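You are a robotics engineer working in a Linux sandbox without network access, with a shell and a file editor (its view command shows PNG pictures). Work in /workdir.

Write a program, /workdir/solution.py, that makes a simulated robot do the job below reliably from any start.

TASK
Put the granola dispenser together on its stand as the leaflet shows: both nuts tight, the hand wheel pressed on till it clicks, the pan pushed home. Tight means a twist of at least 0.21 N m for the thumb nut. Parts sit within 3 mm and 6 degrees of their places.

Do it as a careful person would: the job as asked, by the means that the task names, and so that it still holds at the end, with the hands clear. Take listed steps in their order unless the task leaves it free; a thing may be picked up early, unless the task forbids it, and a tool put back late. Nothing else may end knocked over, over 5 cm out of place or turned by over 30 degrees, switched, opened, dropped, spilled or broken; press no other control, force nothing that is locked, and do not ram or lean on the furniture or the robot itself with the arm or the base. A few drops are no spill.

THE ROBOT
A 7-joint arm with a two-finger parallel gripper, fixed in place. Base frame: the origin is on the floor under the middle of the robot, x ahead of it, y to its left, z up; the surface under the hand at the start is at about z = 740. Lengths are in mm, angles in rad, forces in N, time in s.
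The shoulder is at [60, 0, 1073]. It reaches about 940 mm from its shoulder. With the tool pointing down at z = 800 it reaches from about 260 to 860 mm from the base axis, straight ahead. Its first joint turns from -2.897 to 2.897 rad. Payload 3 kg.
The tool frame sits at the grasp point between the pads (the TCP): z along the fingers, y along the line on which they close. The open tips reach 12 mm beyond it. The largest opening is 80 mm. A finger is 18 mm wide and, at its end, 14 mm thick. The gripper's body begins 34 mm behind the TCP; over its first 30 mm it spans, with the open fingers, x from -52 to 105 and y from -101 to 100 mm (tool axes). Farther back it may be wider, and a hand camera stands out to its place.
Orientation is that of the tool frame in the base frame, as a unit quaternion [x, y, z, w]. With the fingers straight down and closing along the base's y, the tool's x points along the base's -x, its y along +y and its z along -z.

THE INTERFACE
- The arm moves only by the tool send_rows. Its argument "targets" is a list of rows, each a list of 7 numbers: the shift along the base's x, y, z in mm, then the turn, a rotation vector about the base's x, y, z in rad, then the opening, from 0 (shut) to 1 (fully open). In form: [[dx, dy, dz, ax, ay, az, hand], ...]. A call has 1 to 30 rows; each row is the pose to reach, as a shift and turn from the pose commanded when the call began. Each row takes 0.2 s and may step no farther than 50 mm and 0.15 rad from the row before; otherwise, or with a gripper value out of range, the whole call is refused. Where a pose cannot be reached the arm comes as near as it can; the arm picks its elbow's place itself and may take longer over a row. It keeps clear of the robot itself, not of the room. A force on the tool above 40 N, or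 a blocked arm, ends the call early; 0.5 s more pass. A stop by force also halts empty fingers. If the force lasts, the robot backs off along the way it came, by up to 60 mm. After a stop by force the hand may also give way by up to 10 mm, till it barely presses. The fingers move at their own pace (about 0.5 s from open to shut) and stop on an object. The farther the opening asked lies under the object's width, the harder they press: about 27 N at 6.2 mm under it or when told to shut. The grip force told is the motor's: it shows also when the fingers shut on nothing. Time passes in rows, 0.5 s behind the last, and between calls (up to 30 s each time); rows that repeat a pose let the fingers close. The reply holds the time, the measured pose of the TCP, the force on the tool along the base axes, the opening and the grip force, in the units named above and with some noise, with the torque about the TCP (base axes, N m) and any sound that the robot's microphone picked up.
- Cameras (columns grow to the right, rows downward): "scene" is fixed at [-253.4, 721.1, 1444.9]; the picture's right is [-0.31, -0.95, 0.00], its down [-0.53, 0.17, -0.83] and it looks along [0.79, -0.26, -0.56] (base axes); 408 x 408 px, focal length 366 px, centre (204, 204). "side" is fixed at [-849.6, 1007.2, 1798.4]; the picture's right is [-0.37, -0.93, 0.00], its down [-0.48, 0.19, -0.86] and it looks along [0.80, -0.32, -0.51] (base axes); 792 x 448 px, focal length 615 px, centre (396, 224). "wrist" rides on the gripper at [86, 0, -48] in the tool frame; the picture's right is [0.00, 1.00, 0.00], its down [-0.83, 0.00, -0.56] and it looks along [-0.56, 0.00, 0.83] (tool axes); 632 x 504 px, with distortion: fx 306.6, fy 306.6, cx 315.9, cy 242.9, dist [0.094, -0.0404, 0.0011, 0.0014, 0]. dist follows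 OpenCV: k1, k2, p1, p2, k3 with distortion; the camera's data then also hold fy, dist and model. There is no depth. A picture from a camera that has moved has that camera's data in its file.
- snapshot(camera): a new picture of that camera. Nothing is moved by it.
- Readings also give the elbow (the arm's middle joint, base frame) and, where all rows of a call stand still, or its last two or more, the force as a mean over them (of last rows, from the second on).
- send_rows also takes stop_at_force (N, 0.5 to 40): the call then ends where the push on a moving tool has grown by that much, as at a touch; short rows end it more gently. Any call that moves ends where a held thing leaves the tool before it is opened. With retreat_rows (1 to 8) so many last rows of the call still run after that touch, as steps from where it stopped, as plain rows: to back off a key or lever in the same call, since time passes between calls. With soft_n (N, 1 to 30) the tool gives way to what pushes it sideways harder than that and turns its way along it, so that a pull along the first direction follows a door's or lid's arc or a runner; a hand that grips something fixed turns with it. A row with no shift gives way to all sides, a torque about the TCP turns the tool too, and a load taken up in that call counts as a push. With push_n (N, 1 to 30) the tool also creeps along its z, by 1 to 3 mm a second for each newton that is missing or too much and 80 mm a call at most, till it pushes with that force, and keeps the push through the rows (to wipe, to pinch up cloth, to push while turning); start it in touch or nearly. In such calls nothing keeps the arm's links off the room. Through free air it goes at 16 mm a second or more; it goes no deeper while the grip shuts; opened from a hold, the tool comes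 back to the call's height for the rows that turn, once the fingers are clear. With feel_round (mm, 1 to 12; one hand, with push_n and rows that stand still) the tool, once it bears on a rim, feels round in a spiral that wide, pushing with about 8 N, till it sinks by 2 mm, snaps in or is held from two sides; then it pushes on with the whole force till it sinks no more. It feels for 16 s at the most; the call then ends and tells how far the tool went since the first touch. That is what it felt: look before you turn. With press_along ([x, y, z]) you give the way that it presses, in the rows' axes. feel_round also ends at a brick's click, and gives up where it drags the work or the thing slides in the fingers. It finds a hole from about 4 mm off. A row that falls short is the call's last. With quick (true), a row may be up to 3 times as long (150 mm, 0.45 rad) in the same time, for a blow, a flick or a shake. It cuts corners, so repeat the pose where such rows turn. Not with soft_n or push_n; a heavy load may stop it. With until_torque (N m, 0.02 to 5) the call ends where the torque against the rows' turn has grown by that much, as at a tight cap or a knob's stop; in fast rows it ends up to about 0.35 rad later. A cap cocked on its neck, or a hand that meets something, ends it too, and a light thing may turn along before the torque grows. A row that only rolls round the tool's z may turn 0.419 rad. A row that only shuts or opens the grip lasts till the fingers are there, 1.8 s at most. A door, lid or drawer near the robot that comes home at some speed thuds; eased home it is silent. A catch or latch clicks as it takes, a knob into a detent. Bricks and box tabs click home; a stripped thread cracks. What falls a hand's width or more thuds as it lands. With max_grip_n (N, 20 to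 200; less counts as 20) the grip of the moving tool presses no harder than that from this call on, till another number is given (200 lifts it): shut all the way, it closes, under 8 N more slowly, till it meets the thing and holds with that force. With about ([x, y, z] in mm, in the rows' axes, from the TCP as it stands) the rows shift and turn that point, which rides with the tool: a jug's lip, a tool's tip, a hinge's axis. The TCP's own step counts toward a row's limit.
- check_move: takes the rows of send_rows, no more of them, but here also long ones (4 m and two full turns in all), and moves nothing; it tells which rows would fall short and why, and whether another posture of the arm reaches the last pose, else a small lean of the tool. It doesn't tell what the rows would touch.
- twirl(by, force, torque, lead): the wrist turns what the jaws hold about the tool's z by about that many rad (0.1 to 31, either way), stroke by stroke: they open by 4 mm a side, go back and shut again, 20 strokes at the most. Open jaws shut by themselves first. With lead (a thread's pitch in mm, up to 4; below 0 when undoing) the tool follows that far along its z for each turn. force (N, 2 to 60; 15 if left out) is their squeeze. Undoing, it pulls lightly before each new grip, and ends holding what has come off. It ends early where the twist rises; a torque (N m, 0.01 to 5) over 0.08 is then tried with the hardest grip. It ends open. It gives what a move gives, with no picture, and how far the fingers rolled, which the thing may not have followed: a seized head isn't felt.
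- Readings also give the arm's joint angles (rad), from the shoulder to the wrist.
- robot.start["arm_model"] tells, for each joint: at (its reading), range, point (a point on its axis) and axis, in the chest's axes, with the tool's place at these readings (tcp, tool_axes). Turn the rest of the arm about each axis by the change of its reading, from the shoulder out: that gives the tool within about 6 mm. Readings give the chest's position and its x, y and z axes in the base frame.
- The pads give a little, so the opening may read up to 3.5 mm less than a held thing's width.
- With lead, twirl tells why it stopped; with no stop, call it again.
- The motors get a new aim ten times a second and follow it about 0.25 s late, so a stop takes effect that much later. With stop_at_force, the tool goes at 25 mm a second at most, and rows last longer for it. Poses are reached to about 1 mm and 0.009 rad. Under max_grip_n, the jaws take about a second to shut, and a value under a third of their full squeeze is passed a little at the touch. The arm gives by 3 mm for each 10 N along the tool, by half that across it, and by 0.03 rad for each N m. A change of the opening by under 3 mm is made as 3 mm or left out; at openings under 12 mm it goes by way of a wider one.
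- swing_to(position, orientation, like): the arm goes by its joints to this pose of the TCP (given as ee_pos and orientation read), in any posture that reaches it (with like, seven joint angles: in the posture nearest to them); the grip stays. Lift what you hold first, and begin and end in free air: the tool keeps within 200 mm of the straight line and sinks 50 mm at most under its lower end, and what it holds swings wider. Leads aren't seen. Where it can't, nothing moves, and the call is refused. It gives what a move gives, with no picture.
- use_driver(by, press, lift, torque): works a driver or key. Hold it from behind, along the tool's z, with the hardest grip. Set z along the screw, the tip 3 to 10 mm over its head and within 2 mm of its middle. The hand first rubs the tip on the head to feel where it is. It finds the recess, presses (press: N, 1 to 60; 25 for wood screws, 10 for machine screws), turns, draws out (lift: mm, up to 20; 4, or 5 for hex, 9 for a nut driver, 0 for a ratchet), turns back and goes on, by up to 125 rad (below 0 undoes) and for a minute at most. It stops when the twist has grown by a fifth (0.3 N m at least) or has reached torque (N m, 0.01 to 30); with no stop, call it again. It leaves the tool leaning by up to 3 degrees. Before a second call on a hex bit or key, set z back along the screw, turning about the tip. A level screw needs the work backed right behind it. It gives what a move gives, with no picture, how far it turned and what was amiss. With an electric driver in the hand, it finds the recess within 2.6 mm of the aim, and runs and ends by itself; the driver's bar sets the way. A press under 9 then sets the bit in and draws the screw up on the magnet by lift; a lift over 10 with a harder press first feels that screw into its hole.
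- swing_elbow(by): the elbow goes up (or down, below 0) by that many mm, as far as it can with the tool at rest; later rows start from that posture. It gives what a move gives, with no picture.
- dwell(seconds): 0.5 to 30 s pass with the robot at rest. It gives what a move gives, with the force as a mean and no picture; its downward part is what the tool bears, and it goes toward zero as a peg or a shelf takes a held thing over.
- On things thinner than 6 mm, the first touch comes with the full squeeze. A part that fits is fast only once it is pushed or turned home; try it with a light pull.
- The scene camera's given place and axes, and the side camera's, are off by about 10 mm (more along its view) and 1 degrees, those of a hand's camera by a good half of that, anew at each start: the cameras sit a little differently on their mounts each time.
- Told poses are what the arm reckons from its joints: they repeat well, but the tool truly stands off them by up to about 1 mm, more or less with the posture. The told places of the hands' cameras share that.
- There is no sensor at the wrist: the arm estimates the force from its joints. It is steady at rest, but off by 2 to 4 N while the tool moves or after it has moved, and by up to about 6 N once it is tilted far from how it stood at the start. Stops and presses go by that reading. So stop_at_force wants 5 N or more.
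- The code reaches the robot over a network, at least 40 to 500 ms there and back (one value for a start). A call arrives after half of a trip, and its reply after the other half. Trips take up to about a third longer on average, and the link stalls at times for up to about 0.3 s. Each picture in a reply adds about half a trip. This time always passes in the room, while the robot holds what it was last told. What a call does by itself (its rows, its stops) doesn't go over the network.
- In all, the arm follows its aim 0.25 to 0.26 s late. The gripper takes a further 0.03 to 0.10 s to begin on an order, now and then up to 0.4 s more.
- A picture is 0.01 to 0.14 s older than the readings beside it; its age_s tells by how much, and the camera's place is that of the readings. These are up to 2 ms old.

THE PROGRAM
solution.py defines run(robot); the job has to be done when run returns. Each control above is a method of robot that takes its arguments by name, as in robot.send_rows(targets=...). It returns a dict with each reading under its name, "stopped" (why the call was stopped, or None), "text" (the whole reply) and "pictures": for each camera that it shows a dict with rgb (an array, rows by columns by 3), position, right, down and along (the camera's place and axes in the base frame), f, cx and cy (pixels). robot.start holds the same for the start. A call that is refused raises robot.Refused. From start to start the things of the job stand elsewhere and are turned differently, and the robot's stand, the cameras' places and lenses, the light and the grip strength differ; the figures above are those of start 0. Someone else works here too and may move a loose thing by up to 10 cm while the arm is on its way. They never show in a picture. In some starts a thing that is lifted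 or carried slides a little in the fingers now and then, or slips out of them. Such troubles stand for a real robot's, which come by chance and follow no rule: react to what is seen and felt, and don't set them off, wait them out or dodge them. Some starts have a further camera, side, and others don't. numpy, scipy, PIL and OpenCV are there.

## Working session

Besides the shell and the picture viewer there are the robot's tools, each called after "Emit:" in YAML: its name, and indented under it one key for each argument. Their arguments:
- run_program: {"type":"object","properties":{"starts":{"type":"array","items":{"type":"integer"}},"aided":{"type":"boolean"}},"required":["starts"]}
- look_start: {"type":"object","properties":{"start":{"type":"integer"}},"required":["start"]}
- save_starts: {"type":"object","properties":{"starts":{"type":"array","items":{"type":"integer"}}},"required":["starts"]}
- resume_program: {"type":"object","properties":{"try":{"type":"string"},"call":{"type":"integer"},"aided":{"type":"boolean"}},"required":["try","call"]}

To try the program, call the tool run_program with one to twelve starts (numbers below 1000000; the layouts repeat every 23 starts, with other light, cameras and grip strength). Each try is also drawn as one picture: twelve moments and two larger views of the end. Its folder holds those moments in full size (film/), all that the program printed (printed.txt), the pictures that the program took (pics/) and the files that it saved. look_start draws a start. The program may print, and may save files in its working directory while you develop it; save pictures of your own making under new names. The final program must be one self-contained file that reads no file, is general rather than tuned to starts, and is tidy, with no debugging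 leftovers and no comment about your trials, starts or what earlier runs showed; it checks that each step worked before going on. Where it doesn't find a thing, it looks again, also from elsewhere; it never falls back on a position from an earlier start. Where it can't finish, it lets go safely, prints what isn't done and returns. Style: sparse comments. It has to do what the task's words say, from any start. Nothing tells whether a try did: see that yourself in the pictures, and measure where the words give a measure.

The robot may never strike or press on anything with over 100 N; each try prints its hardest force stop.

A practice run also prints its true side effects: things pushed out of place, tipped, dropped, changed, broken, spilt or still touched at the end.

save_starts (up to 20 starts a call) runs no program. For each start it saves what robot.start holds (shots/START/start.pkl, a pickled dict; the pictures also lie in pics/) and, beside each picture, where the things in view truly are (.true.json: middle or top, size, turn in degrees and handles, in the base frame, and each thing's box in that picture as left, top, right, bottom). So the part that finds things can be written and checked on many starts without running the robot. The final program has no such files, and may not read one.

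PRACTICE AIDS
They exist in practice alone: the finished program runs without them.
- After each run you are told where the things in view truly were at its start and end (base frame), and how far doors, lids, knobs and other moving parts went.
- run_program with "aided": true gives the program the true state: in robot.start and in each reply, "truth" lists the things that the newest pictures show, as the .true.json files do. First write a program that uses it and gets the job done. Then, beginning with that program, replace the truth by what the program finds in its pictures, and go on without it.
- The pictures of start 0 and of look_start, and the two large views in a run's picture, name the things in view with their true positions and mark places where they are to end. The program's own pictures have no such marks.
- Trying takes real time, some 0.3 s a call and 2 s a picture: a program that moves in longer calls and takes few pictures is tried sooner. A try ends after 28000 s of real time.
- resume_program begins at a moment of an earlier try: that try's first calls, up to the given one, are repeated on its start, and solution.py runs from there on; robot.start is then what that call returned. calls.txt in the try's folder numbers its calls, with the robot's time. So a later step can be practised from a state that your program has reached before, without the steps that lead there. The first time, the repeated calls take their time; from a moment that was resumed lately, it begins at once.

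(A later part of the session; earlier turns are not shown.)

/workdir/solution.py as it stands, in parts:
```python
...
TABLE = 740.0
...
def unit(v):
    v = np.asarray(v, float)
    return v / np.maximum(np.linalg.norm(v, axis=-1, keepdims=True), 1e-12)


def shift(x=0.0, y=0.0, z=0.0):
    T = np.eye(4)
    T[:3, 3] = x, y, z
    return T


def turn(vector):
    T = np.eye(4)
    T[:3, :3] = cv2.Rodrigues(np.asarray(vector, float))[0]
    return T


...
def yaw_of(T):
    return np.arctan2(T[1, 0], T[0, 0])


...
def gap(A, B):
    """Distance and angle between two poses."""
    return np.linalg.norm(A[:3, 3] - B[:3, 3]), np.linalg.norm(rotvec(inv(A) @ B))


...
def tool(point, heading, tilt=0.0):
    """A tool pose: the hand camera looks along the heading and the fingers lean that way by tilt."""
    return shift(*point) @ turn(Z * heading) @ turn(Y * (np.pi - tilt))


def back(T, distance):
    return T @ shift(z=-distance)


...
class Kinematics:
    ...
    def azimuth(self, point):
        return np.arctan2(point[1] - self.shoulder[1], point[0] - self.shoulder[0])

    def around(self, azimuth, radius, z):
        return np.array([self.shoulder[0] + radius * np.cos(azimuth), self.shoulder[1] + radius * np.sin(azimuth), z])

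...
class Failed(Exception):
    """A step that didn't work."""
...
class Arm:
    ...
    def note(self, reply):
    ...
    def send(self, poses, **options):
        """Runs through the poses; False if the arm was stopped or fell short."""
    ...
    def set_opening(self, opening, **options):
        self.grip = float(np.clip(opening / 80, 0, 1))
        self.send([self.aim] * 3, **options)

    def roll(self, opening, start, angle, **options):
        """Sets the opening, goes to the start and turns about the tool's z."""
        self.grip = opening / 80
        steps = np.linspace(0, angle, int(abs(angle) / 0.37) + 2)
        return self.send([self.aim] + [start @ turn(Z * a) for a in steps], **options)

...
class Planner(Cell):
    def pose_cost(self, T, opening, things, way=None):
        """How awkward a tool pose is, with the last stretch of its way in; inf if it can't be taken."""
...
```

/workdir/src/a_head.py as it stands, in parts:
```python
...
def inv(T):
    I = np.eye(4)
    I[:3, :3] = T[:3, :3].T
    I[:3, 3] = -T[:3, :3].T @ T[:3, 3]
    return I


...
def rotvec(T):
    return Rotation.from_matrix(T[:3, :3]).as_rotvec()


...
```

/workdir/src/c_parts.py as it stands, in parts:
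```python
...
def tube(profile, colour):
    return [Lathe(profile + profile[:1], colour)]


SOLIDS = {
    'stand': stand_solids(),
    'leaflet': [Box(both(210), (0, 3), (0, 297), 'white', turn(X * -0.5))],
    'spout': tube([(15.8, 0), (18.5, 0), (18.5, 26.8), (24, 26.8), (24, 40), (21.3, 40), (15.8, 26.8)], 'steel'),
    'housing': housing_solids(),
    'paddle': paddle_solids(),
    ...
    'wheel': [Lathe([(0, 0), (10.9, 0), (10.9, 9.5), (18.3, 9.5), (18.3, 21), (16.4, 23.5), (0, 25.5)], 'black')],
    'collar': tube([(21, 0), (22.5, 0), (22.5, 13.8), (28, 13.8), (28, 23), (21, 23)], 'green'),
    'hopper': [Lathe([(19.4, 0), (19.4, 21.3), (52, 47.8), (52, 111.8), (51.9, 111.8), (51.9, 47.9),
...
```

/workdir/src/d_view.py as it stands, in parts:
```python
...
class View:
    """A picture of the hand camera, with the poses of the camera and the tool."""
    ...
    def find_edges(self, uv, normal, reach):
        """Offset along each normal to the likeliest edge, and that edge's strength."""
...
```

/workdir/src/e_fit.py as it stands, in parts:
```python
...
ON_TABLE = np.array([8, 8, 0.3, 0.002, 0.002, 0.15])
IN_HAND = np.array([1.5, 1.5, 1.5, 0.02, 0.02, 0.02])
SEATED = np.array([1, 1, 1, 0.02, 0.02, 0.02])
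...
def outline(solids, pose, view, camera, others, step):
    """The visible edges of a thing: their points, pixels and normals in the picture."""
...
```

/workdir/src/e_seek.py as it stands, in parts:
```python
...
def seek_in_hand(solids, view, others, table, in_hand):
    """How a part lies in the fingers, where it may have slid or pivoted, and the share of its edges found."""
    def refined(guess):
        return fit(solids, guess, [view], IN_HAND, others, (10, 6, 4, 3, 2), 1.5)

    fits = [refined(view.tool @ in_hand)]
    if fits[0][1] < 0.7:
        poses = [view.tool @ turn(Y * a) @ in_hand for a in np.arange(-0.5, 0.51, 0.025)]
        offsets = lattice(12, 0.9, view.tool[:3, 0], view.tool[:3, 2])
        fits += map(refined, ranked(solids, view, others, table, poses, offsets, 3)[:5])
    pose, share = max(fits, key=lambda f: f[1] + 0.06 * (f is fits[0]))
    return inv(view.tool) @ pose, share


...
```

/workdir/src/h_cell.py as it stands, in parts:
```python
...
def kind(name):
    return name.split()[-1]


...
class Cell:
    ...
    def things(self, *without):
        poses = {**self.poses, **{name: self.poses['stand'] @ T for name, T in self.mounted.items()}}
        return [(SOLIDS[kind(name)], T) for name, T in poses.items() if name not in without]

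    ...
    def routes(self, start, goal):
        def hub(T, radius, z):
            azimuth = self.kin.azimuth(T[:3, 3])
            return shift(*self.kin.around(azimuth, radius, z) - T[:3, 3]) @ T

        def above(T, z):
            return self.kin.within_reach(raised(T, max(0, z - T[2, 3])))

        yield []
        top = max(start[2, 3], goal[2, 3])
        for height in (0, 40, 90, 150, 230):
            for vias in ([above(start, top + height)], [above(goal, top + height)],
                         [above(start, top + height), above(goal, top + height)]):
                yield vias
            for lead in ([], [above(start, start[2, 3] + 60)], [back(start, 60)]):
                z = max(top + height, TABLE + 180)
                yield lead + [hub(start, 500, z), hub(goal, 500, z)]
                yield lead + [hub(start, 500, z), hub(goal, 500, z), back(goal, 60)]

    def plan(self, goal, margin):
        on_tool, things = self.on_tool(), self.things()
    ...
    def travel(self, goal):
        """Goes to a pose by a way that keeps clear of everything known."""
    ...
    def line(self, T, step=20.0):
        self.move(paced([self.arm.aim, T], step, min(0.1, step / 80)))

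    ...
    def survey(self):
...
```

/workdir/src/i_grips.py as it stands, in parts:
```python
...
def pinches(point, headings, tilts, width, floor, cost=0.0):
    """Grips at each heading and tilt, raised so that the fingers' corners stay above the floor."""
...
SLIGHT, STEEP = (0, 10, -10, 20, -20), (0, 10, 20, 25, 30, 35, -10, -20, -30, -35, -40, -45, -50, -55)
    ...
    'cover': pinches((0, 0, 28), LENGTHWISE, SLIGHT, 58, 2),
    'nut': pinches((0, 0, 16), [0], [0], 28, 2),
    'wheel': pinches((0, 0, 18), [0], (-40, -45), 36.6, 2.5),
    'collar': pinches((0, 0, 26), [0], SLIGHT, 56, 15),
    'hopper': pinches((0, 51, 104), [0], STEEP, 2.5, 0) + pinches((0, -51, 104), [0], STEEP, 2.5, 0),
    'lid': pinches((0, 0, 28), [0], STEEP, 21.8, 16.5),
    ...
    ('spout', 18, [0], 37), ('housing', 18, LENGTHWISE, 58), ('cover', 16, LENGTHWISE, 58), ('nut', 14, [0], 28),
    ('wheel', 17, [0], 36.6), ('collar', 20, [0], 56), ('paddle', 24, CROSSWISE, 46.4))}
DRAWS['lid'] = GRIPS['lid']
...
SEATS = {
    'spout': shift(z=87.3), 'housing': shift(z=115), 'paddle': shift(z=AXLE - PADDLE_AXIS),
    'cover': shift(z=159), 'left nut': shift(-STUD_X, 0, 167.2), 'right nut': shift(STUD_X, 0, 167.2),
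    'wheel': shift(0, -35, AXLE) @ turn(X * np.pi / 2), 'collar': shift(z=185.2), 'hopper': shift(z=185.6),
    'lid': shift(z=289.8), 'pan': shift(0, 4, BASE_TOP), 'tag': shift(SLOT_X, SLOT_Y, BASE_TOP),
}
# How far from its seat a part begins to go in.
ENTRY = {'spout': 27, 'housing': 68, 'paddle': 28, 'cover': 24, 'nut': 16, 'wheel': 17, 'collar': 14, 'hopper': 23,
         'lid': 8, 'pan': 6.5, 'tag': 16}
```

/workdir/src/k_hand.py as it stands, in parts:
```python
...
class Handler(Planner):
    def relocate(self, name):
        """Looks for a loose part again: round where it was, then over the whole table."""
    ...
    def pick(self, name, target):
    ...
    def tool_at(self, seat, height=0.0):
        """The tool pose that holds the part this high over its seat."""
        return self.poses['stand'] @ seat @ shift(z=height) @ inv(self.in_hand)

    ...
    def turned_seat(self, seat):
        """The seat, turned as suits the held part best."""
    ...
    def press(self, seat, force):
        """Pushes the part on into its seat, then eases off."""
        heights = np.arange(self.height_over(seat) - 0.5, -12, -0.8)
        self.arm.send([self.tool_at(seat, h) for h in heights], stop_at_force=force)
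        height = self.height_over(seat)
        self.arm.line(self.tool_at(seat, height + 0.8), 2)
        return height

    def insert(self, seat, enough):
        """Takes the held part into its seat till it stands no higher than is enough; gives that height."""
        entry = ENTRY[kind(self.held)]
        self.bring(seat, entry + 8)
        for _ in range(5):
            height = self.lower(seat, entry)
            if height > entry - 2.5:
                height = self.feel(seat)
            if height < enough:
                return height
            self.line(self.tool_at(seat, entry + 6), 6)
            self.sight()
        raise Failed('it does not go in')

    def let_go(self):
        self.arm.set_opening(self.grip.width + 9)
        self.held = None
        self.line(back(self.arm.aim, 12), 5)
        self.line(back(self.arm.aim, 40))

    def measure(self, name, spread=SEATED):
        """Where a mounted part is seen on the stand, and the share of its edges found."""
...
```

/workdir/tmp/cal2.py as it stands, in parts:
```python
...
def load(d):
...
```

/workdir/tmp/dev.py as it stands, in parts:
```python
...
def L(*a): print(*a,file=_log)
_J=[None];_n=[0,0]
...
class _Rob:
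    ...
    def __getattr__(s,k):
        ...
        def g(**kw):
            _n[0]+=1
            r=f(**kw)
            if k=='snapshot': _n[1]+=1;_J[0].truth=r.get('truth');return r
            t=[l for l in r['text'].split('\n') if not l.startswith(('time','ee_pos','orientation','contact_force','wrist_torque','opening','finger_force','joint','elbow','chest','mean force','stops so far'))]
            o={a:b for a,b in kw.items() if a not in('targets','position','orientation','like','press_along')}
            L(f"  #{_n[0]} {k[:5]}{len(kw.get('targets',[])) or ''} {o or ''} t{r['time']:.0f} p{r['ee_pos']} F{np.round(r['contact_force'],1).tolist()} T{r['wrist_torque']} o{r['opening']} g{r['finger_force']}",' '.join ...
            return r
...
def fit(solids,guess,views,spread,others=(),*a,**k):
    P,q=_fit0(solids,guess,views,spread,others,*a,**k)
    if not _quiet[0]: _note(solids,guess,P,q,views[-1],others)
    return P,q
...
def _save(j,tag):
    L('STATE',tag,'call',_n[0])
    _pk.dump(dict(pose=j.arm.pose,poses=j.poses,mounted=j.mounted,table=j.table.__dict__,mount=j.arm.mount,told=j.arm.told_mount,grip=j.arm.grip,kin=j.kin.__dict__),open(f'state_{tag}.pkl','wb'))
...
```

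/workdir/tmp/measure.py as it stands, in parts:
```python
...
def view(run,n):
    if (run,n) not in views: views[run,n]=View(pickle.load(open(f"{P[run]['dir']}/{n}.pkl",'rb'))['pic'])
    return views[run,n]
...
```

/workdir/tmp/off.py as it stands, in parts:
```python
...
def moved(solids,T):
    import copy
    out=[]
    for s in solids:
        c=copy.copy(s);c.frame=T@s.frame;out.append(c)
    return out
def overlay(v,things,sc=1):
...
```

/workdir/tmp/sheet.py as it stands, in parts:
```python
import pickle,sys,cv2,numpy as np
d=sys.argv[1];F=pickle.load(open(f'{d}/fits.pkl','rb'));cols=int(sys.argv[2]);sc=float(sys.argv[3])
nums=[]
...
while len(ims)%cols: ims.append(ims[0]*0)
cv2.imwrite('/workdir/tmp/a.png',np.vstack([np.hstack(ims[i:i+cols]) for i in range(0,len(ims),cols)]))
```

```bash
cd /workdir; sed -n '1,145p' runs/015_start0/log.txt | cut -c1-200 | sed -n '20,40p;66,145p' | sed 's/p\[[0-9.]*, [0-9.]*, /z/; s/F\[[^]]*\] //; s/T\[[^,]*,[^,]*,/T/' | cut -c1-130
```

```text
sight -> in hand 1.1 -0.1 -0.5 / -0.1 -0.2 0.0 stand 639.7 399.1 740.6 / 0.0 0.0 -44.9
  #14 send_4  t210 z949.1] T 0.0] o27.2 g26.8 
sight
    fit3 nut q0.89 d 0.3 -0.0 -0.1 / -0.1 -0.1 0.0
    fit4 asm q0.72 d 0.2 -0.1 -0.2 / 0.0 0.0 -0.1
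sight -> in hand 1.4 -0.1 -0.7 / -0.2 -0.3 0.0 stand 639.8 398.9 740.4 / 0.1 0.0 -45.1
lower 16
  #16 send_2  t212 z943.0] T 0.04] o27.2 g26.9 
  #17 send_17 {'stop_at_force': 6} t214 z940.1] T 0.03] o27.2 g26.8 stopped in row 7: FORCE
  #18 send_14 {'stop_at_force': 6} t216 z931.0] T 0.03] o27.2 g27.1 stopped in row 10: FORCE
  #19 send_7 {'stop_at_force': 6} t217 z931.0] T 0.04] o27.2 g27.0 stopped in row 2: FORCE
lower -> (np.float64(6.683907561585794), '0.9 -1.1 6.7 / 0.1 0.0 0.3')
  #20 send_7 {'until_torque': 0.6} t219 z930.8] T 0.02] o27.2 g26.7 
  #21 send_7  t222 z930.0] T 0.1] o36.2 g0.1 
  #22 send_7 {'until_torque': 0.6} t224 z929.7] T 0.06] o28.2 g26.6 
  #23 send_7  t227 z929.8] T -0.08] o35.8 g0.1 
  #24 send_7 {'until_torque': 0.6} t229 z929.5] T 0.01] o28.2 g26.9 
  #25 send_7  t231 z929.1] T 0.08] o36.2 g0.1 
  #26 send_7 {'until_torque': 0.6} t233 z928.6] T 0.04] o27.2 g26.5 
  #27 send_7  t235 z928.7] T 0.14] o36.2 g0.1 
  #28 send_7 {'until_torque': 0.6} t237 z928.1] T 0.15] o27.8 g27.4 
    fit6 nut q0.87 d 0.3 -0.4 0.8 / 0.0 0.0 0.0
measure -> (np.float64(0.87), '0.3 -0.4 0.8 / 0.0 0.0 0.0')
  #54 send_3  t289 z924.8] T -0.05] o36.2 g0.1 
  #55 twirl {'by': 1.5, 'force': 20, 'torque': 0.24, 'lead': 1.25} t296 z924.6] T 0.05] o44.5 g0.2 fingers rolled: 1.501 strokes: 
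TRUE [([595.0, 445.0, 917.0], -73.0)] None
  #57 send_7  t298 z924.5] T 0.11] o36.5 g0.1 
  #58 twirl {'by': 1.5, 'force': 20, 'torque': 0.24, 'lead': 1.25} t305 z924.1] T -0.05] o42.2 g0.0 fingers rolled: 1.501 strokes:
TRUE [([595.0, 445.0, 916.0], -160.0)] None
  #60 send_7  t307 z924.8] T 0.07] o36.2 g0.1 
  #61 twirl {'by': 1.5, 'force': 20, 'torque': 0.24, 'lead': 1.25} t314 z924.1] T 0.04] o44.5 g0.1 fingers rolled: 1.501 strokes: 
TRUE [([595.0, 445.0, 916.0], 115.0)] None
  #63 send_7  t316 z924.4] T -0.11] o36.5 g0.1 
  #64 twirl {'by': 1.5, 'force': 20, 'torque': 0.24, 'lead': 1.25} t323 z923.9] T -0.05] o44.2 g0.0 fingers rolled: 1.501 strokes:
TRUE [([595.0, 445.0, 916.0], 29.0)] None
  #66 send_7  t325 z924.1] T -0.03] o36.2 g0.1 
  #67 twirl {'by': 1.5, 'force': 20, 'torque': 0.24, 'lead': 1.25} t332 z923.4] T 0.06] o43.2 g0.0 fingers rolled: 1.501 strokes: 
TRUE [([595.0, 445.0, 916.0], -53.0)] None
  #69 send_7  t334 z924.3] T 0.06] o36.2 g0.0 
  #70 twirl {'by': 1.5, 'force': 20, 'torque': 0.24, 'lead': 1.25} t341 z923.8] T 0.04] o44.5 g0.1 fingers rolled: 1.501 strokes: 
TRUE [([595.0, 445.0, 915.0], -139.0)] None
  #72 send_7  t344 z923.7] T 0.04] o36.5 g0.0 
  #73 twirl {'by': 1.5, 'force': 20, 'torque': 0.24, 'lead': 1.25} t350 z923.3] T -0.04] o44.2 g0.1 fingers rolled: 1.501 strokes:
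TRUE [([595.0, 445.0, 915.0], 135.0)] None
  #75 send_7  t352 z923.0] T 0.0] o35.8 g0.0 
  #76 twirl {'by': 1.5, 'force': 20, 'torque': 0.24, 'lead': 1.25} t368 z923.2] T 0.05] o43.5 g0.0 fingers rolled: 1.501 strokes: 
TRUE [([595.0, 445.0, 915.0], 105.0)] None
  #78 send_5  t370 z923.4] T -0.04] o36.5 g0.0 
  #79 twirl {'by': 1.5, 'force': 20, 'torque': 0.24, 'lead': 1.25} t382 z923.1] T 0.15] o42.2 g0.1 fingers rolled: 0.035 strokes: 
TRUE [([595.0, 445.0, 915.0], 103.0)] the twist at the wrist rose to the torque asked for
  #81 send_3  t383 z923.6] T 0.1] o36.2 g0.0 
  #82 twirl {'by': 1.5, 'force': 20, 'torque': 0.24, 'lead': 1.25} t394 z924.0] T 0.05] o42.2 g0.0 fingers rolled: 0.035 strokes: 
TRUE [([595.0, 445.0, 915.0], 103.0)] the twist at the wrist rose to the torque asked for
  #84 send_3  t396 z922.9] T 0.1] o36.2 g0.0 
  #85 twirl {'by': 1.5, 'force': 20, 'torque': 0.24, 'lead': 1.25} t412 z923.2] T 0.16] o42.2 g0.1 fingers rolled: 1.501 strokes: 
TRUE [([595.0, 445.0, 915.0], 103.0)] None
  #87 send_7  t414 z923.3] T 0.06] o36.5 g0.0 
  #88 send_3  t415 z923.2] T 0.05] o36.5 g0.1 
  #89 send_3  t416 z923.2] T 0.07] o36.5 g0.1 
  #90 send_3  t417 z923.1] T -0.03] o36.5 g0.0 
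  #91 send_3  t418 z923.4] T -0.01] o36.5 g0.1 
  #92 send_3  t419 z923.2] T -0.03] o36.5 g0.0 
  #93 send_3  t420 z923.3] T 0.04] o36.5 g0.0 
  #94 send_3  t422 z923.4] T 0.1] o36.5 g0.0 
  #95 send_3  t423 z923.4] T -0.03] o36.5 g0.2 
  #96 send_3  t424 z923.9] T -0.03] o36.5 g0.1 
  #97 send_6  t426 z923.7] T -0.05] o36.5 g0.0 
  #98 send_3  t427 z923.7] T -0.2] o27.2 g27.3 
  #99 send_3  t428 z923.4] T 0.53] o27.2 g27.0 
  #100 send_3  t429 z923.4] T 0.35] o27.8 g27.1 
  #101 send_3  t430 z923.4] T 0.26] o28.2 g27.2 
  #102 send_3  t432 z923.6] T -0.12] o28.2 g26.7 
  #103 send_3  t433 z923.7] T -0.06] o27.2 g26.3 
  #104 send_3  t434 z923.7] T 0.28] o27.8 g27.2 
  #105 send_3  t435 z923.6] T 0.16] o28.2 g27.4 
  #106 send_3  t436 z923.6] T 0.16] o28.2 g26.7 
TRUE [([595.0, 445.0, 915.0], 97.0)]
  #108 send_6  t438 z924.1] T 0.03] o36.2 g0.1 
  #109 twirl {'by': 1.0, 'force': 20, 'torque': 0.15, 'lead': 1.25} t449 z924.3] T 0.06] o43.2 g0.1 fingers rolled: 0.175 strokes:
TRUE [([595.0, 445.0, 915.0], 97.0)] the twist at the wrist rose to the torque asked for 0.5582313452760871
  #111 send_3  t451 z923.1] T 0.14] o36.2 g0.1 
  #112 twirl {'by': 1.0, 'force': 40, 'torque': 0.24, 'lead': 1.25} t462 z923.8] T 0.01] o43.2 g0.1 fingers rolled: 0.192 strokes:
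TRUE [([595.0, 445.0, 915.0], 96.0)] the twist at the wrist rose to the torque asked for 0.5729891932990384
  #114 send_3  t463 z922.7] T -0.04] o36.2 g0.0 
  #115 twirl {'by': 2.0, 'force': 15, 'torque': 0.24, 'lead': 1.25} t480 z925.2] T -0.24] o42.2 g0.0 fingers rolled: 2.007 strokes
TRUE [([595.0, 445.0, 915.0], 96.0)] None -1.2964793016339624
  #117 send_8  t482 z921.7] T -0.05] o36.5 g0.2 
  #118 twirl {'by': 1.5, 'force': 8, 'torque': 0.3, 'lead': 1.25} t506 z922.4] T 0.03] o66.6 g0.1 fingers rolled: 1.501 strokes: 2
TRUE [([595.0, 445.0, 915.0], 94.0)] None -0.30672667844345114
  #120 send_5  t508 z924.0] T -0.11] o36.5 g0.0 
  #121 twirl {'by': 1.5, 'force': 20, 'torque': 0.05, 'lead': 1.25} t520 z924.1] T -0.08] o44.2 g0.0 fingers rolled: 0.017 strokes
TRUE [([595.0, 445.0, 915.0], 94.0)] the twist at the wrist rose to the torque asked for 0.7321471554088625
  #123 send_4  t521 z923.4] T -0.03] o36.2 g0.0 
measure left nut
    fit7 asm q0.64 d 0.4 0.0 0.2 / 0.0 0.0 -0.0
    fit8 nut q0.83 d 0.1 0.1 -0.1 / -0.0 0.0 -0.0
measure -> (np.float64(0.83), '0.1 0.1 -0.1 / -0.0 0.0 -0.0')
  #125 send_3  t523 z923.3] T -0.01] o36.2 g0.1 
  #126 send_3  t524 z935.6] T -0.03] o36.2 g0.0 
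  #127 send_5  t526 z975.5] T -0.05] o36.2 g0.1 
STATE leftnut call 127
```

```bash
cd /workdir; cat > tmp/zoom.py <<'E'
import pickle,sys,cv2,numpy as np
# zoom.py rundir cols size overlay(0/1) fitnums
d=sys.argv[1];F=pickle.load(open(f'{d}/fits.pkl','rb'));cols=int(sys.argv[2]);S=int(sys.argv[3]);ov=int(sys.argv[4])
ims=[]
for i in map(int,sys.argv[5:]):
    f=F[i];rgb=pickle.load(open(f'{d}/v{f[1]:03d}.pkl','rb'))['rgb'][...,::-1]
    uv=f[5];c=(uv.min(0)+uv.max(0))/2;h=(uv.max(0)-uv.min(0)).max()/2*1.25+6;k=S/2/h
    M=np.array([[-k,0,S/2+k*c[0]],[0,-k,S/2+k*c[1]]])
    im=cv2.warpAffine(((rgb/255.)**.65*255).astype(np.uint8),M,(S,S),flags=cv2.INTER_CUBIC)
    if ov:
        for u in (uv@M[:,:2].T+M[:,2]).round().astype(int): cv2.circle(im,tuple(map(int,u)),1,(255,0,255),-1)
    cv2.putText(im,f'{i} {f[0]} {f[4]:.2f}',(4,14),0,.5,(0,255,255),1);ims.append(im)
while len(ims)%cols: ims.append(ims[0]*0)
cv2.imwrite('/workdir/tmp/a.png',np.vstack([np.hstack(ims[i:i+cols]) for i in range(0,len(ims),cols)]))
E
python3 tmp/zoom.py runs/015_start0 3 440 1 18 19 21 24 25 29
```

```text
(no output)
```

View /workdir/tmp/a.png

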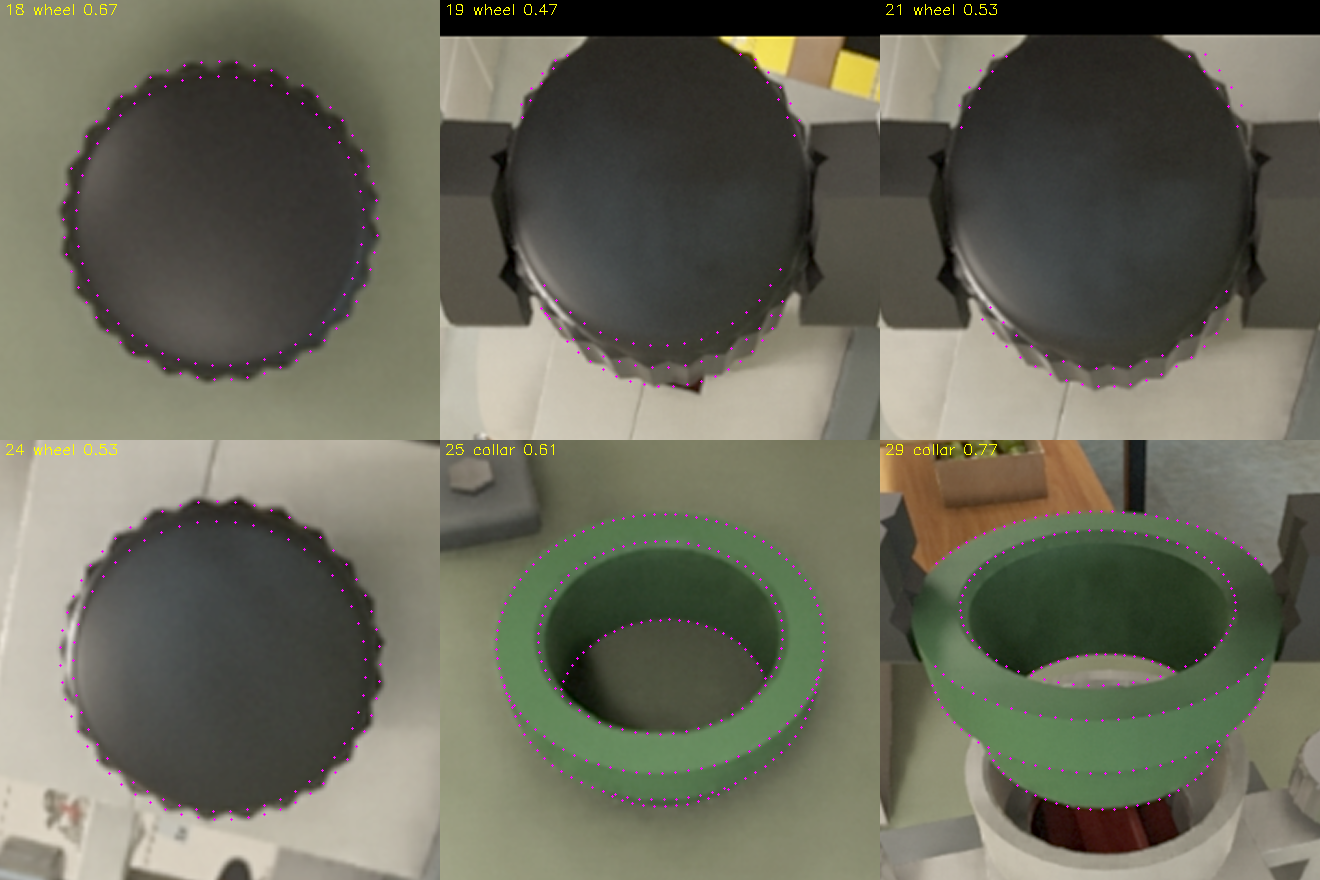

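```bash
cd /workdir; cat > tmp/dim.py <<'E'
exec(open('/workdir/tmp/off.py').read())
d='runs/015_start0';F=pickle.load(open(d+'/fits.pkl','rb'))
def lv(d,n):
    v=View.__new__(View);v.__dict__=pickle.load(open(f'{d}/v{n:03d}.pkl','rb'));v.image=v.rgb.astype(np.float32);return v
six=lambda T:' '.join(f'{v:.1f}' for v in T[:3,3])+' / '+' '.join(f'{v:.1f}' for v in np.degrees(rotvec(T)))
stand=F[31][3]
rest=sum((moved(SOLIDS[n],SEATS[n]) for n in('spout','housing','paddle','cover')),SOLIDS['stand'])
for bore,ch,ro,rl in ((21,0.01,28,22.5),(20,1.5,28,22.5),(20,1.5,28.2,23.2),(19.7,1.5,28.2,23.5),(20,2.5,28.2,23.2),(20,1,28.2,23.2)):
    S=tube([(bore,0),(rl,0),(rl,13.8),(ro,13.8),(ro,23),(21.2,23),(bore,23-ch)],'green');print(bore,ch,ro,rl)
    for i,sp,o in((25,ON_TABLE,[]),(26,ON_TABLE,[]),(27,IN_HAND,[]),(29,IN_HAND,[]),(32,SEATED,[(rest,stand)])):
        g=F[i][2] if i!=29 else F[i][2]@inv(inv(F[27][2])@F[27][3])
        P,q=fit(S,g,[lv(d,F[i][1])],sp,o,(10,6,4,3,2),1.5);print('  ',i,round(q,2),six(inv(g)@P))
E
python3 tmp/dim.py; python3 tmp/zoom.py runs/015_start0 3 440 1 32 41 44 49 50 51
```

```text
21 0.01 28 22.5
   25 0.6 -0.3 -0.1 1.0 / 0.0 -0.0 -0.0
   26 0.58 0.3 1.1 0.9 / -0.0 -0.1 -0.0
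   27 0.71 -1.2 -0.2 0.4 / -0.2 0.2 0.0
   29 0.75 -1.1 -0.2 0.3 / -0.1 0.2 0.0
   32 0.84 -2.0 -0.2 3.0 / -0.1 0.5 -0.0
20 1.5 28 22.5
   25 0.83 -0.5 -0.5 2.0 / 0.1 -0.2 -0.1
   26 0.84 -0.3 0.4 2.5 / 0.1 -0.3 -0.1
   27 0.81 -0.1 -0.2 -0.1 / -0.1 -0.4 0.0
   29 0.78 -0.3 -0.2 -0.0 / -0.1 -0.2 0.0
   32 0.88 -0.9 -0.4 2.3 / -0.4 -0.8 -0.0
20 1.5 28.2 23.2
   25 0.81 -0.0 -0.2 1.4 / 0.1 -0.2 -0.0
   26 0.8 0.3 0.6 1.9 / 0.1 -0.3 -0.0
   27 0.66 0.5 -0.1 -0.4 / -0.1 -0.4 0.0
   29 0.68 0.6 -0.2 -0.4 / -0.1 -0.4 0.0
   32 0.83 -0.4 -0.4 1.8 / -0.5 -0.8 0.0
19.7 1.5 28.2 23.5
   25 0.54 -0.0 -0.2 1.3 / 0.1 -0.2 -0.0
   26 0.54 0.3 0.6 1.8 / 0.1 -0.3 -0.0
   27 0.59 0.9 -0.1 -0.5 / -0.1 -0.7 0.0
   29 0.57 1.2 -0.1 -0.7 / -0.1 -0.8 0.0
   32 0.7 -0.3 -0.5 1.8 / -0.8 -1.2 0.0
20 2.5 28.2 23.2
   25 0.81 0.0 -0.2 1.2 / 0.1 -0.2 -0.0
   26 0.76 0.3 0.6 1.7 / 0.1 -0.3 -0.0
   27 0.65 0.6 -0.1 -0.5 / -0.1 -0.5 -0.0
   29 0.72 0.8 -0.1 -0.5 / -0.1 -0.5 -0.0
   32 0.81 -0.4 -0.4 1.7 / -0.5 -0.8 0.0
20 1 28.2 23.2
   25 0.74 0.0 -0.2 1.2 / 0.1 -0.2 -0.0
   26 0.71 0.3 0.6 1.7 / 0.1 -0.3 -0.0
   27 0.61 0.7 -0.1 -0.6 / -0.1 -0.5 -0.0
   29 0.66 0.9 -0.2 -0.6 / -0.0 -0.5 -0.0
   32 0.82 -0.3 -0.4 1.6 / -0.5 -1.0 0.0
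```

View /workdir/tmp/a.png

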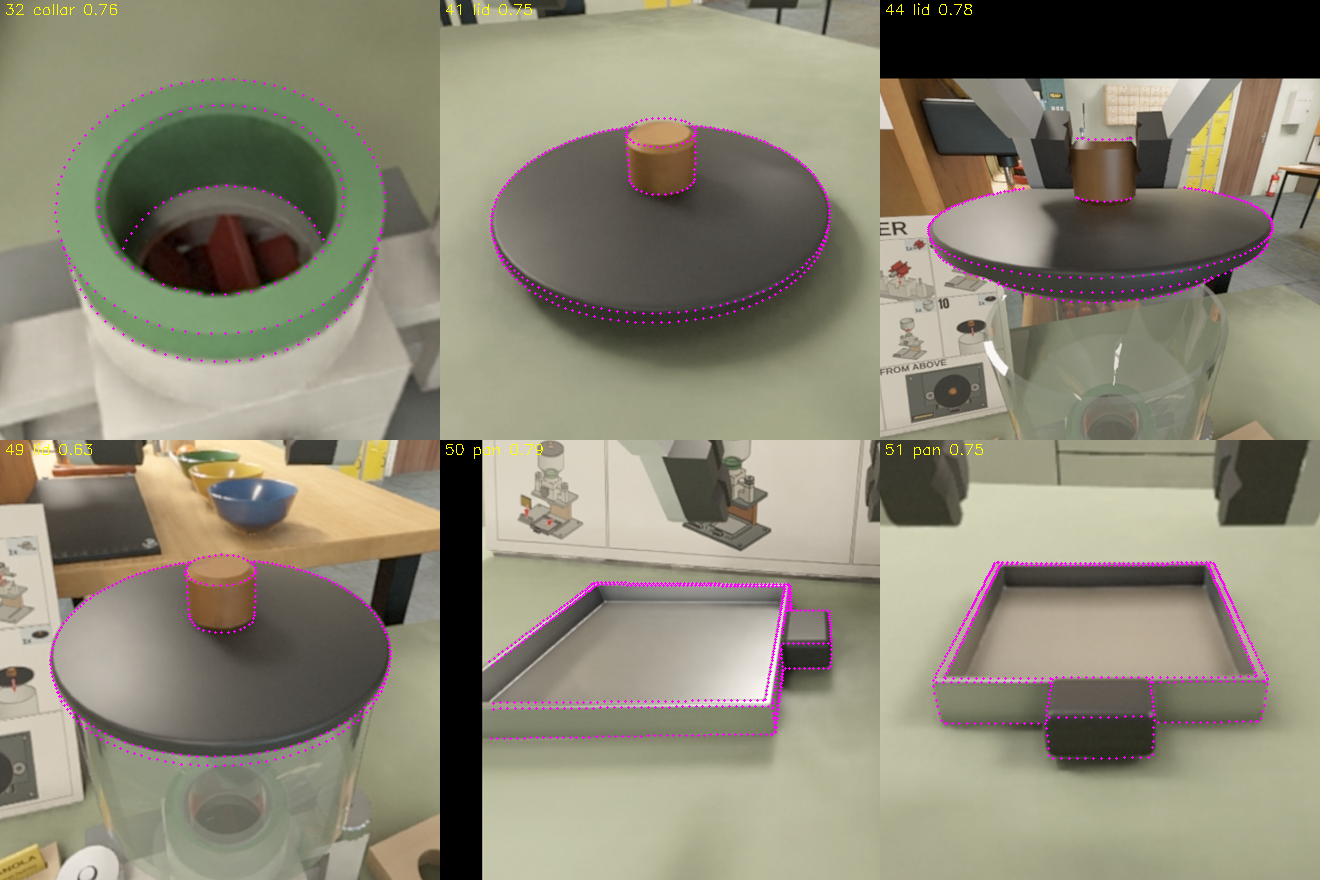

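```bash
cd /workdir; cat > tmp/dim2.py <<'E'
exec(open('/workdir/tmp/dim.py').read().split('for bore')[0])
V={i:lv(d,F[i][1]) for i in(25,26,27,29,32)}
def mk(p):
    bore,ch,ro,rl,rt,zf=p
    return tube([(bore,0),(rl,0),(rl,zf),(ro,zf),(ro,23),(rt,23),(bore,23-ch)],'green')
def ev(p,show=False):
    S=mk(p);tot=0
    for i,sp,o,z in((25,ON_TABLE,[],0.5),(26,ON_TABLE,[],0.5),(29,IN_HAND,[],None),(32,SEATED,[(rest,stand)],0.3)):
        g=F[i][2] if i!=29 else F[i][2]@inv(inv(F[27][2])@F[27][3])
        P,q=fit(S,g,[V[i]],sp,o,(10,6,4,3,2),1.5)
        pts,uv,n=outline(S,P,V[i],V[i].camera,o,1.5);off,st=V[i].find_edges(uv,n,2)
        e=np.mean(np.minimum(off[st>3]**2,1));D=inv(g)@P
        tot+=e+(0 if z is None else .03*(D[2,3]-z)**2)
        if show: print(i,round(q,2),round(e,2),six(D))
    return tot
p=np.array([20,1.5,28,22.5,21.2,13.8]);best=ev(p)
for step in(.4,.4,.2,.2,.1):
    for k in range(7):
        for s in(1,-1):
            e=np.eye(6)[k] if k<6 else np.array([.7,0,1,.8,.75,0])
            while (c:=ev(p+s*step*e))<best: p=p+s*step*e;best=c
print(p.round(2),best);ev(p,True)
E
python3 tmp/dim2.py
```

```text
[20.58  1.6  28.6  23.12 21.9  13.9 ] 0.4748155139345723
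25 0.9 0.12 0.7 0.2 0.2 / 0.0 0.0 -0.0
26 0.94 0.1 1.0 0.8 0.7 / -0.0 -0.1 -0.0
29 0.92 0.1 0.9 -0.2 -0.8 / -0.1 0.2 0.0
32 0.88 0.15 0.5 -0.2 0.2 / -0.3 -0.1 -0.0
```

```bash
cd /workdir; python3 - <<'E'
import re
def sub(f,a,b):
    s=open(f).read();assert a in s,(f,a);open(f,'w').write(s.replace(a,b))
sub('src/c_parts.py',"tube([(21, 0), (22.5, 0), (22.5, 13.8), (28, 13.8), (28, 23), (21, 23)], 'green')","tube([(20.5, 0), (23.1, 0), (23.1, 13.9), (28.5, 13.9), (28.5, 23), (21.8, 23), (20.5, 21.4)], 'green')")
sub('src/i_grips.py',"SLIGHT, 56, 15)","SLIGHT, 57, 15)")
sub('src/i_grips.py',"('collar', 20, [0], 56)","('collar', 20, [0], 57)")
sub('src/i_grips.py',"pinches((0, 51, 104), [0], STEEP, 2.5, 0) + pinches((0, -51, 104), [0], STEEP, 2.5, 0)","pinches((0, 51, 96), [0], STEEP, 4, 0) + pinches((0, -51, 96), [0], STEEP, 4, 0)")
sub('src/i_grips.py',"pinches((0, 0, 16), [0], [0], 28, 2)","pinches((0, 0, 15), [0], [0], 28, 2)")
sub('src/i_grips.py',"'collar': shift(z=185.2), 'hopper': shift(z=185.6)","'collar': shift(z=185.3), 'hopper': shift(z=188)")
sub('src/i_grips.py',"shift(z=289.8)","shift(z=292.2)")
sub('src/i_grips.py',"'hopper': 23,","'hopper': 21,")
sub('src/e_seek.py',"""    pose, share = max(fits, key=lambda f: f[1] + 0.06 * (f is fits[0]))""","""    pose, share = max(fits, key=lambda f: f[1] + 0.05 * (f is fits[0]) - 0.5 * gap(f[0], view.tool @ in_hand)[1])""")
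sub('src/h_cell.py',"""                yield lead + [hub(start, 500, z), hub(goal, 500, z), back(goal, 60)]
""","""                yield lead + [hub(start, 500, z), hub(goal, 500, z), back(goal, 60)]
                yield lead + [hub(start, 500, z), hub(goal, 500, z), shift(*80 * unit(goal[:3, 0] * [1, 1, 0])) @ goal]
""")
sub('src/k_hand.py',"""            if height < enough:
                return height
""","""            if enough < height < entry - 3 and kind(self.held) in PUSH:
                height = self.press(seat, PUSH[kind(self.held)])
            if height < enough:
                return height
""")
sub('src/k_hand.py',"""    def let_go(self):
        self.arm.set_opening(self.grip.width + 9)
        self.held = None
""","""    def let_go(self):
        self.held = None
        self.arm.set_opening(self.grip.width + 9)
""")
open('src/i_grips.py','a').write("""
# The force with which a part that sits tight is pressed home.
PUSH = {'wheel': 30, 'collar': 28, 'hopper': 15, 'lid': 25, 'tag': 15}
""")
E
cat > src/l_job.py <<'E'


# ---------------------------------------------------------------- the steps of the leaflet

PITCH, SWEEP, NUT_GAP, TIGHT = 1.25, 0.85, 36, 0.33
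ON_STUD = np.array([0.3, 0.3, 3, 0.002, 0.002, 0.002])


class Job(Handler):
    def put(self, name, seat):
        self.pick(name, self.poses['stand'] @ seat)
        seat = self.turned_seat(seat)
        self.insert(seat, 2.0)
        self.mounted[name] = seat
        self.let_go()

    def shove(self, touch, way, travel, force):
        """Pushes with the shut fingers from the pose at which they touch; gives how far they got."""
        arm = self.arm

        def along(distance):
            return self.poses['stand'] @ shift(*way * distance) @ touch

        self.travel(back(along(-12), 30))
        arm.set_opening(0)
        self.line(along(-12), 8)
        for limit, step in ((10, 2.5), (force, 1)):
            arm.line(along(travel + 10), step, stop_at_force=limit)
        self.line(shift(*self.poses['stand'][:3, :3] @ way * -2) @ arm.pose, 2)
        reached = (inv(self.poses['stand']) @ arm.pose - touch)[:3, 3] @ way + 2
        self.line(along(reached - 12), 5)
        self.line(back(arm.aim, 40))
        arm.set_opening(60)
        return reached

    def press_on(self, name):
        self.pick(name, self.poses['stand'] @ SEATS[name])
        seat, self.arm.clicked = self.turned_seat(SEATS[name]), False
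        self.insert(seat, 3.0)
        if not self.arm.clicked:
            self.press(seat, PUSH[name])
        self.mounted[name] = seat
        self.let_go()
        if not self.arm.clicked:
            self.shove(seat @ shift(z=28) @ self.grip.pose, -seat[:3, 2], 6, 34)

    def slide_in(self, name):
        self.put(name, shift(y=-40) @ SEATS[name])
        self.shove(tool((0, -118.8, 25), np.pi / 2, 0.44), Y, 40, 28)
        self.mounted[name] = SEATS[name]

    def twist(self):
        return np.mean([self.arm.note(self.arm.robot.dwell(seconds=0.5))['wrist_torque'][2] for _ in range(2)])

    def tighten(self):
        """One slow stroke; True if the nut stopped it and holds the twist."""
        arm = self.arm
        arm.set_opening(0)
        if arm.send([arm.aim @ turn(Z * a) for a in np.linspace(0, 1.5, 31)[1:]], until_torque=0.28):
            return False
        for _ in range(3):
            if self.twist() > TIGHT:
                return True
            arm.send([arm.aim @ turn(Z * 0.04)])
        return False

    def screw_on(self, name):
        arm = self.arm
        self.pick(name, self.poses['stand'] @ SEATS[name])
        seat = min((SEATS[name] @ turn(Z * a) for a in (0, np.pi)), key=lambda T: max(
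            self.pose_cost(self.tool_at(T @ turn(Z * a)), NUT_GAP, self.things()) for a in (-SWEEP, 0, SWEEP)))
        height = self.insert(seat @ turn(Z * SWEEP), 11)
        self.held, self.in_hand = None, inv(self.grip.pose)

        def open_and_turn_to(angle):
            now = yaw_of(inv(self.poses['stand'] @ seat) @ arm.pose @ self.in_hand)
            arm.roll(NUT_GAP, self.tool_at(seat @ turn(Z * now), height), now - angle)

        tight = False
        for stroke in range(45):
            open_and_turn_to(SWEEP)
            if stroke % 5 == 0 or 0.8 < height < 1.5:
                self.mounted[name] = seat @ shift(z=height)
                pose, share = self.measure(name, ON_STUD)
                if share > 0.55:
                    height = max(0, (inv(seat) @ pose)[2, 3])
            if height > 0.8:
                arm.roll(0, arm.aim, 2 * SWEEP, until_torque=0.5)
            elif tight := self.tighten():
                break
            height = max(0, height - PITCH * SWEEP / np.pi)
        self.mounted[name] = seat
        open_and_turn_to(0)
        self.let_go()
        if not tight:
            raise Failed('it does not get tight')

    def mount(self, name):
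        for _ in range(8):
            try:
                if kind(name) == 'nut':
                    self.screw_on(name)
                elif name == 'wheel':
                    self.press_on(name)
                elif name == 'pan':
                    self.slide_in(name)
                else:
                    self.put(name, SEATS[name])
                self.measure(name)
                return
            except Slipped:
                self.poses[name], self.held = self.arm.pose @ self.in_hand, None
                self.relocate(name)
        raise Failed('it keeps slipping')
E
cat > tmp/run1.py <<'E'

def run(robot):
    j=_J[0]=Job(_Rob(robot))
    try:
        j.survey();_save(j,'survey')
        for n in SEATS: j.mount(n);_save(j,n.replace(' ',''))
        j.travel(tool(j.kin.around(j.kin.azimuth(j.poses['stand'][:3,3]),400,TABLE+370),j.kin.azimuth(j.poses['stand'][:3,3])))
        print('done')
    except Exception: L(_tb.format_exc());print('failed',_tb.format_exc()[-200:])
E
cat > tmp/mk.sh <<'E'
cd /workdir; cat src/[a-z]_*.py tmp/dev.py ${1:-tmp/run1.py} > solution.py; python3 -m py_compile solution.py && echo built
E
bash tmp/mk.sh; timeout 500 python3 tmp/g1.py hopper collar "left nut"
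```

```text
built
0 left nut r648 1.4 t0/a0 | collar r614 1.2 t0/a0 | hopper r774 1.3 t0/a0 2
2 left nut r647 1.4 t0/a0 | collar r507 1.2 t0/a0 | hopper r831 1.6 t0/a0 2
3 left nut r614 1.4 t0/a0 | collar r597 1.2 t0/a0 | hopper r783 1.3 t0/a0 2
5 left nut r623 1.4 t0/a0 | collar r616 1.3 t0/a0 | hopper r769 1.3 t0/a0 2
6 left nut r516 1.4 t0/a0 | collar r456 1.2 t0/a0 | hopper r823 1.5 t0/a0 2
7 left nut r670 1.4 t0/a0 | collar r546 1.2 t0/a0 | hopper r860 3.6 t20/a0 6
10 left nut r719 1.4 t0/a0 | collar r568 1.2 t0/a0 | hopper r766 1.3 t0/a0 2
13 left nut r718 1.4 t0/a0 | collar r575 1.2 t0/a0 | hopper r806 1.4 t0/a0 2
16 left nut r713 1.4 t0/a0 | collar r485 1.2 t0/a0 | hopper r779 1.3 t0/a0 2
17 left nut r654 1.4 t0/a0 | collar r562 1.2 t0/a0 | hopper r774 1.3 t0/a0 2
21 left nut r665 1.4 t0/a0 | collar r536 1.2 t0/a0 | hopper r787 1.4 t0/a0 2
22 left nut r676 1.4 t0/a0 | collar r611 1.2 t0/a0 | hopper r790 1.4 t0/a0 2
```

Emit:
run_program:
  starts: [1,25,29]

```text
start 1: the program ran to its end; ended at 864 s after 385 calls; force stops 0; side effects: none; picture: runs/016_start1/film.png
truly, at the start (base frame, mm): steel spout middle [459.0, 342.0, 760.0], turned -49.0 degrees; wheel housing middle [305.0, 485.0, 762.0], turned -54.0 degrees; housing cover middle [356.0, 621.0, 760.0], turned -30.0 degrees; paddle wheel middle [490.0, 542.0, 761.0], turned -65.0 degrees; sealing collar middle [625.0, 163.0, 751.0], turned -60.0 degrees; clear hopper middle [830.0, 411.0, 799.0], turned -75.0 degrees; hopper lid middle [923.0, 214.0, 756.0], turned -76.0 degrees; spill pan middle [507.0, 698.0, 748.0], turned 45.0 degrees; granola name tag middle [620.0, 575.0, 764.0], turned -26.0 degrees; thumb nut middle [725.0, 45.0, 747.0], turned -54.0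 degrees; thumb nut middle [808.0, 121.0, 747.0], turned -21.0 degrees; black hand wheel middle [671.0, 100.0, 753.0], turned -68.0 degrees
truly, at the end (base frame, mm): steel spout middle [640.0, 400.0, 847.0], turned -93.0 degrees; wheel housing middle [639.0, 400.0, 877.0], turned -45.0 degrees; housing cover middle [640.0, 399.0, 919.0], turned -45.0 degrees; paddle wheel middle [633.0, 393.0, 892.0], turned -44.0 degrees; sealing collar middle [640.0, 399.0, 937.0], turned -40.0 degrees; clear hopper middle [640.0, 399.0, 984.0], turned -89.0 degrees; hopper lid middle [640.0, 399.0, 1048.0], turned 44.0 degrees; spill pan middle [507.0, 698.0, 748.0], turned 45.0 degrees; granola name tag middle [620.0, 575.0, 764.0], turned -26.0 degrees; thumb nut middle [685.0, 354.0, 915.0], turned 117.0 degrees; thumb nut middle [595.0, 445.0, 915.0], turned 154.0 degrees; black hand wheel middle [606.0, 365.0, 892.0], turned 136.0 degrees; draining block middle [828.0, 412.0, 751.0], turned -75.0 degrees; card block middle [620.0, 575.0, 747.0], turned -26.0 degrees
failed tion.py", line 1559, in g
    try: r=f(self,*a,**k)
           ~^^^^^^^^^^^^^
  File "solution.py", line 1290, in pick
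    raise Failed('no grip within reach')
<run_path>.Failed: no grip within reach

start 25: the program ran to its end; ended at 1100 s after 595 calls; force stops 0; side effects: none; picture: runs/016_start25/film.png
truly, at the start (base frame, mm): steel spout middle [433.0, 429.0, 760.0], turned -48.0 degrees; wheel housing middle [327.0, 537.0, 762.0], turned -51.0 degrees; housing cover middle [397.0, 633.0, 760.0], turned -45.0 degrees; paddle wheel middle [488.0, 540.0, 761.0], turned -31.0 degrees; sealing collar middle [533.0, 183.0, 751.0], turned -8.0 degrees; clear hopper middle [817.0, 342.0, 799.0], turned -16.0 degrees; hopper lid middle [913.0, 217.0, 756.0], turned -32.0 degrees; spill pan middle [476.0, 719.0, 748.0], turned 58.0 degrees; granola name tag middle [566.0, 615.0, 764.0], turned -73.0 degrees; thumb nut middle [702.0, 83.0, 747.0], turned -66.0 degrees; thumb nut middle [838.0, 115.0, 747.0], turned -46.0 degrees; black hand wheel middle [695.0, 228.0, 753.0], turned -82.0 degrees
truly, at the end (base frame, mm): steel spout middle [640.0, 399.0, 847.0], turned -93.0 degrees; wheel housing middle [640.0, 399.0, 877.0], turned -45.0 degrees; housing cover middle [640.0, 399.0, 919.0], turned -45.0 degrees; paddle wheel middle [634.0, 392.0, 892.0], turned -45.0 degrees; sealing collar middle [640.0, 399.0, 937.0], turned 7.0 degrees; clear hopper middle [641.0, 398.0, 984.0], turned 75.0 degrees; hopper lid middle [641.0, 399.0, 1048.0], turned 88.0 degrees; spill pan middle [476.0, 719.0, 748.0], turned 58.0 degrees; granola name tag middle [566.0, 615.0, 764.0], turned -73.0 degrees; thumb nut middle [685.0, 354.0, 915.0], turned 95.0 degrees; thumb nut middle [595.0, 445.0, 915.0], turned 90.0 degrees; black hand wheel middle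 [607.0, 365.0, 892.0], turned -45.0 degrees; draining block middle [817.0, 342.0, 751.0], turned -16.0 degrees; card block middle [566.0, 615.0, 747.0], turned -73.0 degrees
failed tion.py", line 1559, in g
    try: r=f(self,*a,**k)
           ~^^^^^^^^^^^^^
  File "solution.py", line 1290, in pick
    raise Failed('no grip within reach')
<run_path>.Failed: no grip within reach

start 29: the program ran to its end; ended at 680 s after 337 calls; force stops 0; side effects: none; picture: runs/016_start29/film.png
truly, at the start (base frame, mm): steel spout middle [560.0, 102.0, 760.0], turned -61.0 degrees; wheel housing middle [611.0, 344.0, 762.0], turned -117.0 degrees; housing cover middle [732.0, 358.0, 760.0], turned -93.0 degrees; paddle wheel middle [735.0, 232.0, 761.0], turned -89.0 degrees; sealing collar middle [512.0, -54.0, 751.0], turned -56.0 degrees; clear hopper middle [867.0, -159.0, 799.0], turned -80.0 degrees; hopper lid middle [797.0, -316.0, 756.0], turned -81.0 degrees; spill pan middle [832.0, 395.0, 748.0], turned 0.0 degrees; granola name tag middle [841.0, 242.0, 764.0], turned -87.0 degrees; thumb nut middle [514.0, -246.0, 747.0], turned -81.0 degrees; thumb nut middle [523.0, -319.0, 747.0], turned -65.0 degrees; black hand wheel middle [631.0, -201.0, 753.0], turned -125.0 degrees
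truly, at the end (base frame, mm): steel spout middle [735.0, 29.0, 847.0], turned -31.0 degrees; wheel housing middle [735.0, 30.0, 877.0], turned -90.0 degrees; housing cover middle [736.0, 29.0, 919.0], turned -90.0 degrees; paddle wheel middle [727.0, 30.0, 892.0], turned -90.0 degrees; sealing collar middle [736.0, 30.0, 937.0], turned -57.0 degrees; clear hopper middle [736.0, 31.0, 984.0], turned 0.0 degrees; hopper lid middle [736.0, 30.0, 1048.0], turned -51.0 degrees; spill pan middle [832.0, 395.0, 748.0], turned 0.0 degrees; granola name tag middle [841.0, 242.0, 764.0], turned -87.0 degrees; thumb nut middle [735.0, 94.0, 915.0], turned -163.0 degrees; thumb nut middle [735.0, -34.0, 915.0], turned 91.0 degrees; black hand wheel middle [688.0, 30.0, 892.0], turned -90.0 degrees; draining block middle [867.0, -159.0, 751.0], turned -80.0 degrees; card block middle [841.0, 242.0, 747.0], turned -87.0 degrees
failed tion.py", line 1559, in g
    try: r=f(self,*a,**k)
           ~^^^^^^^^^^^^^
  File "solution.py", line 1290, in pick
    raise Failed('no grip within reach')
<run_path>.Failed: no grip within reach
```

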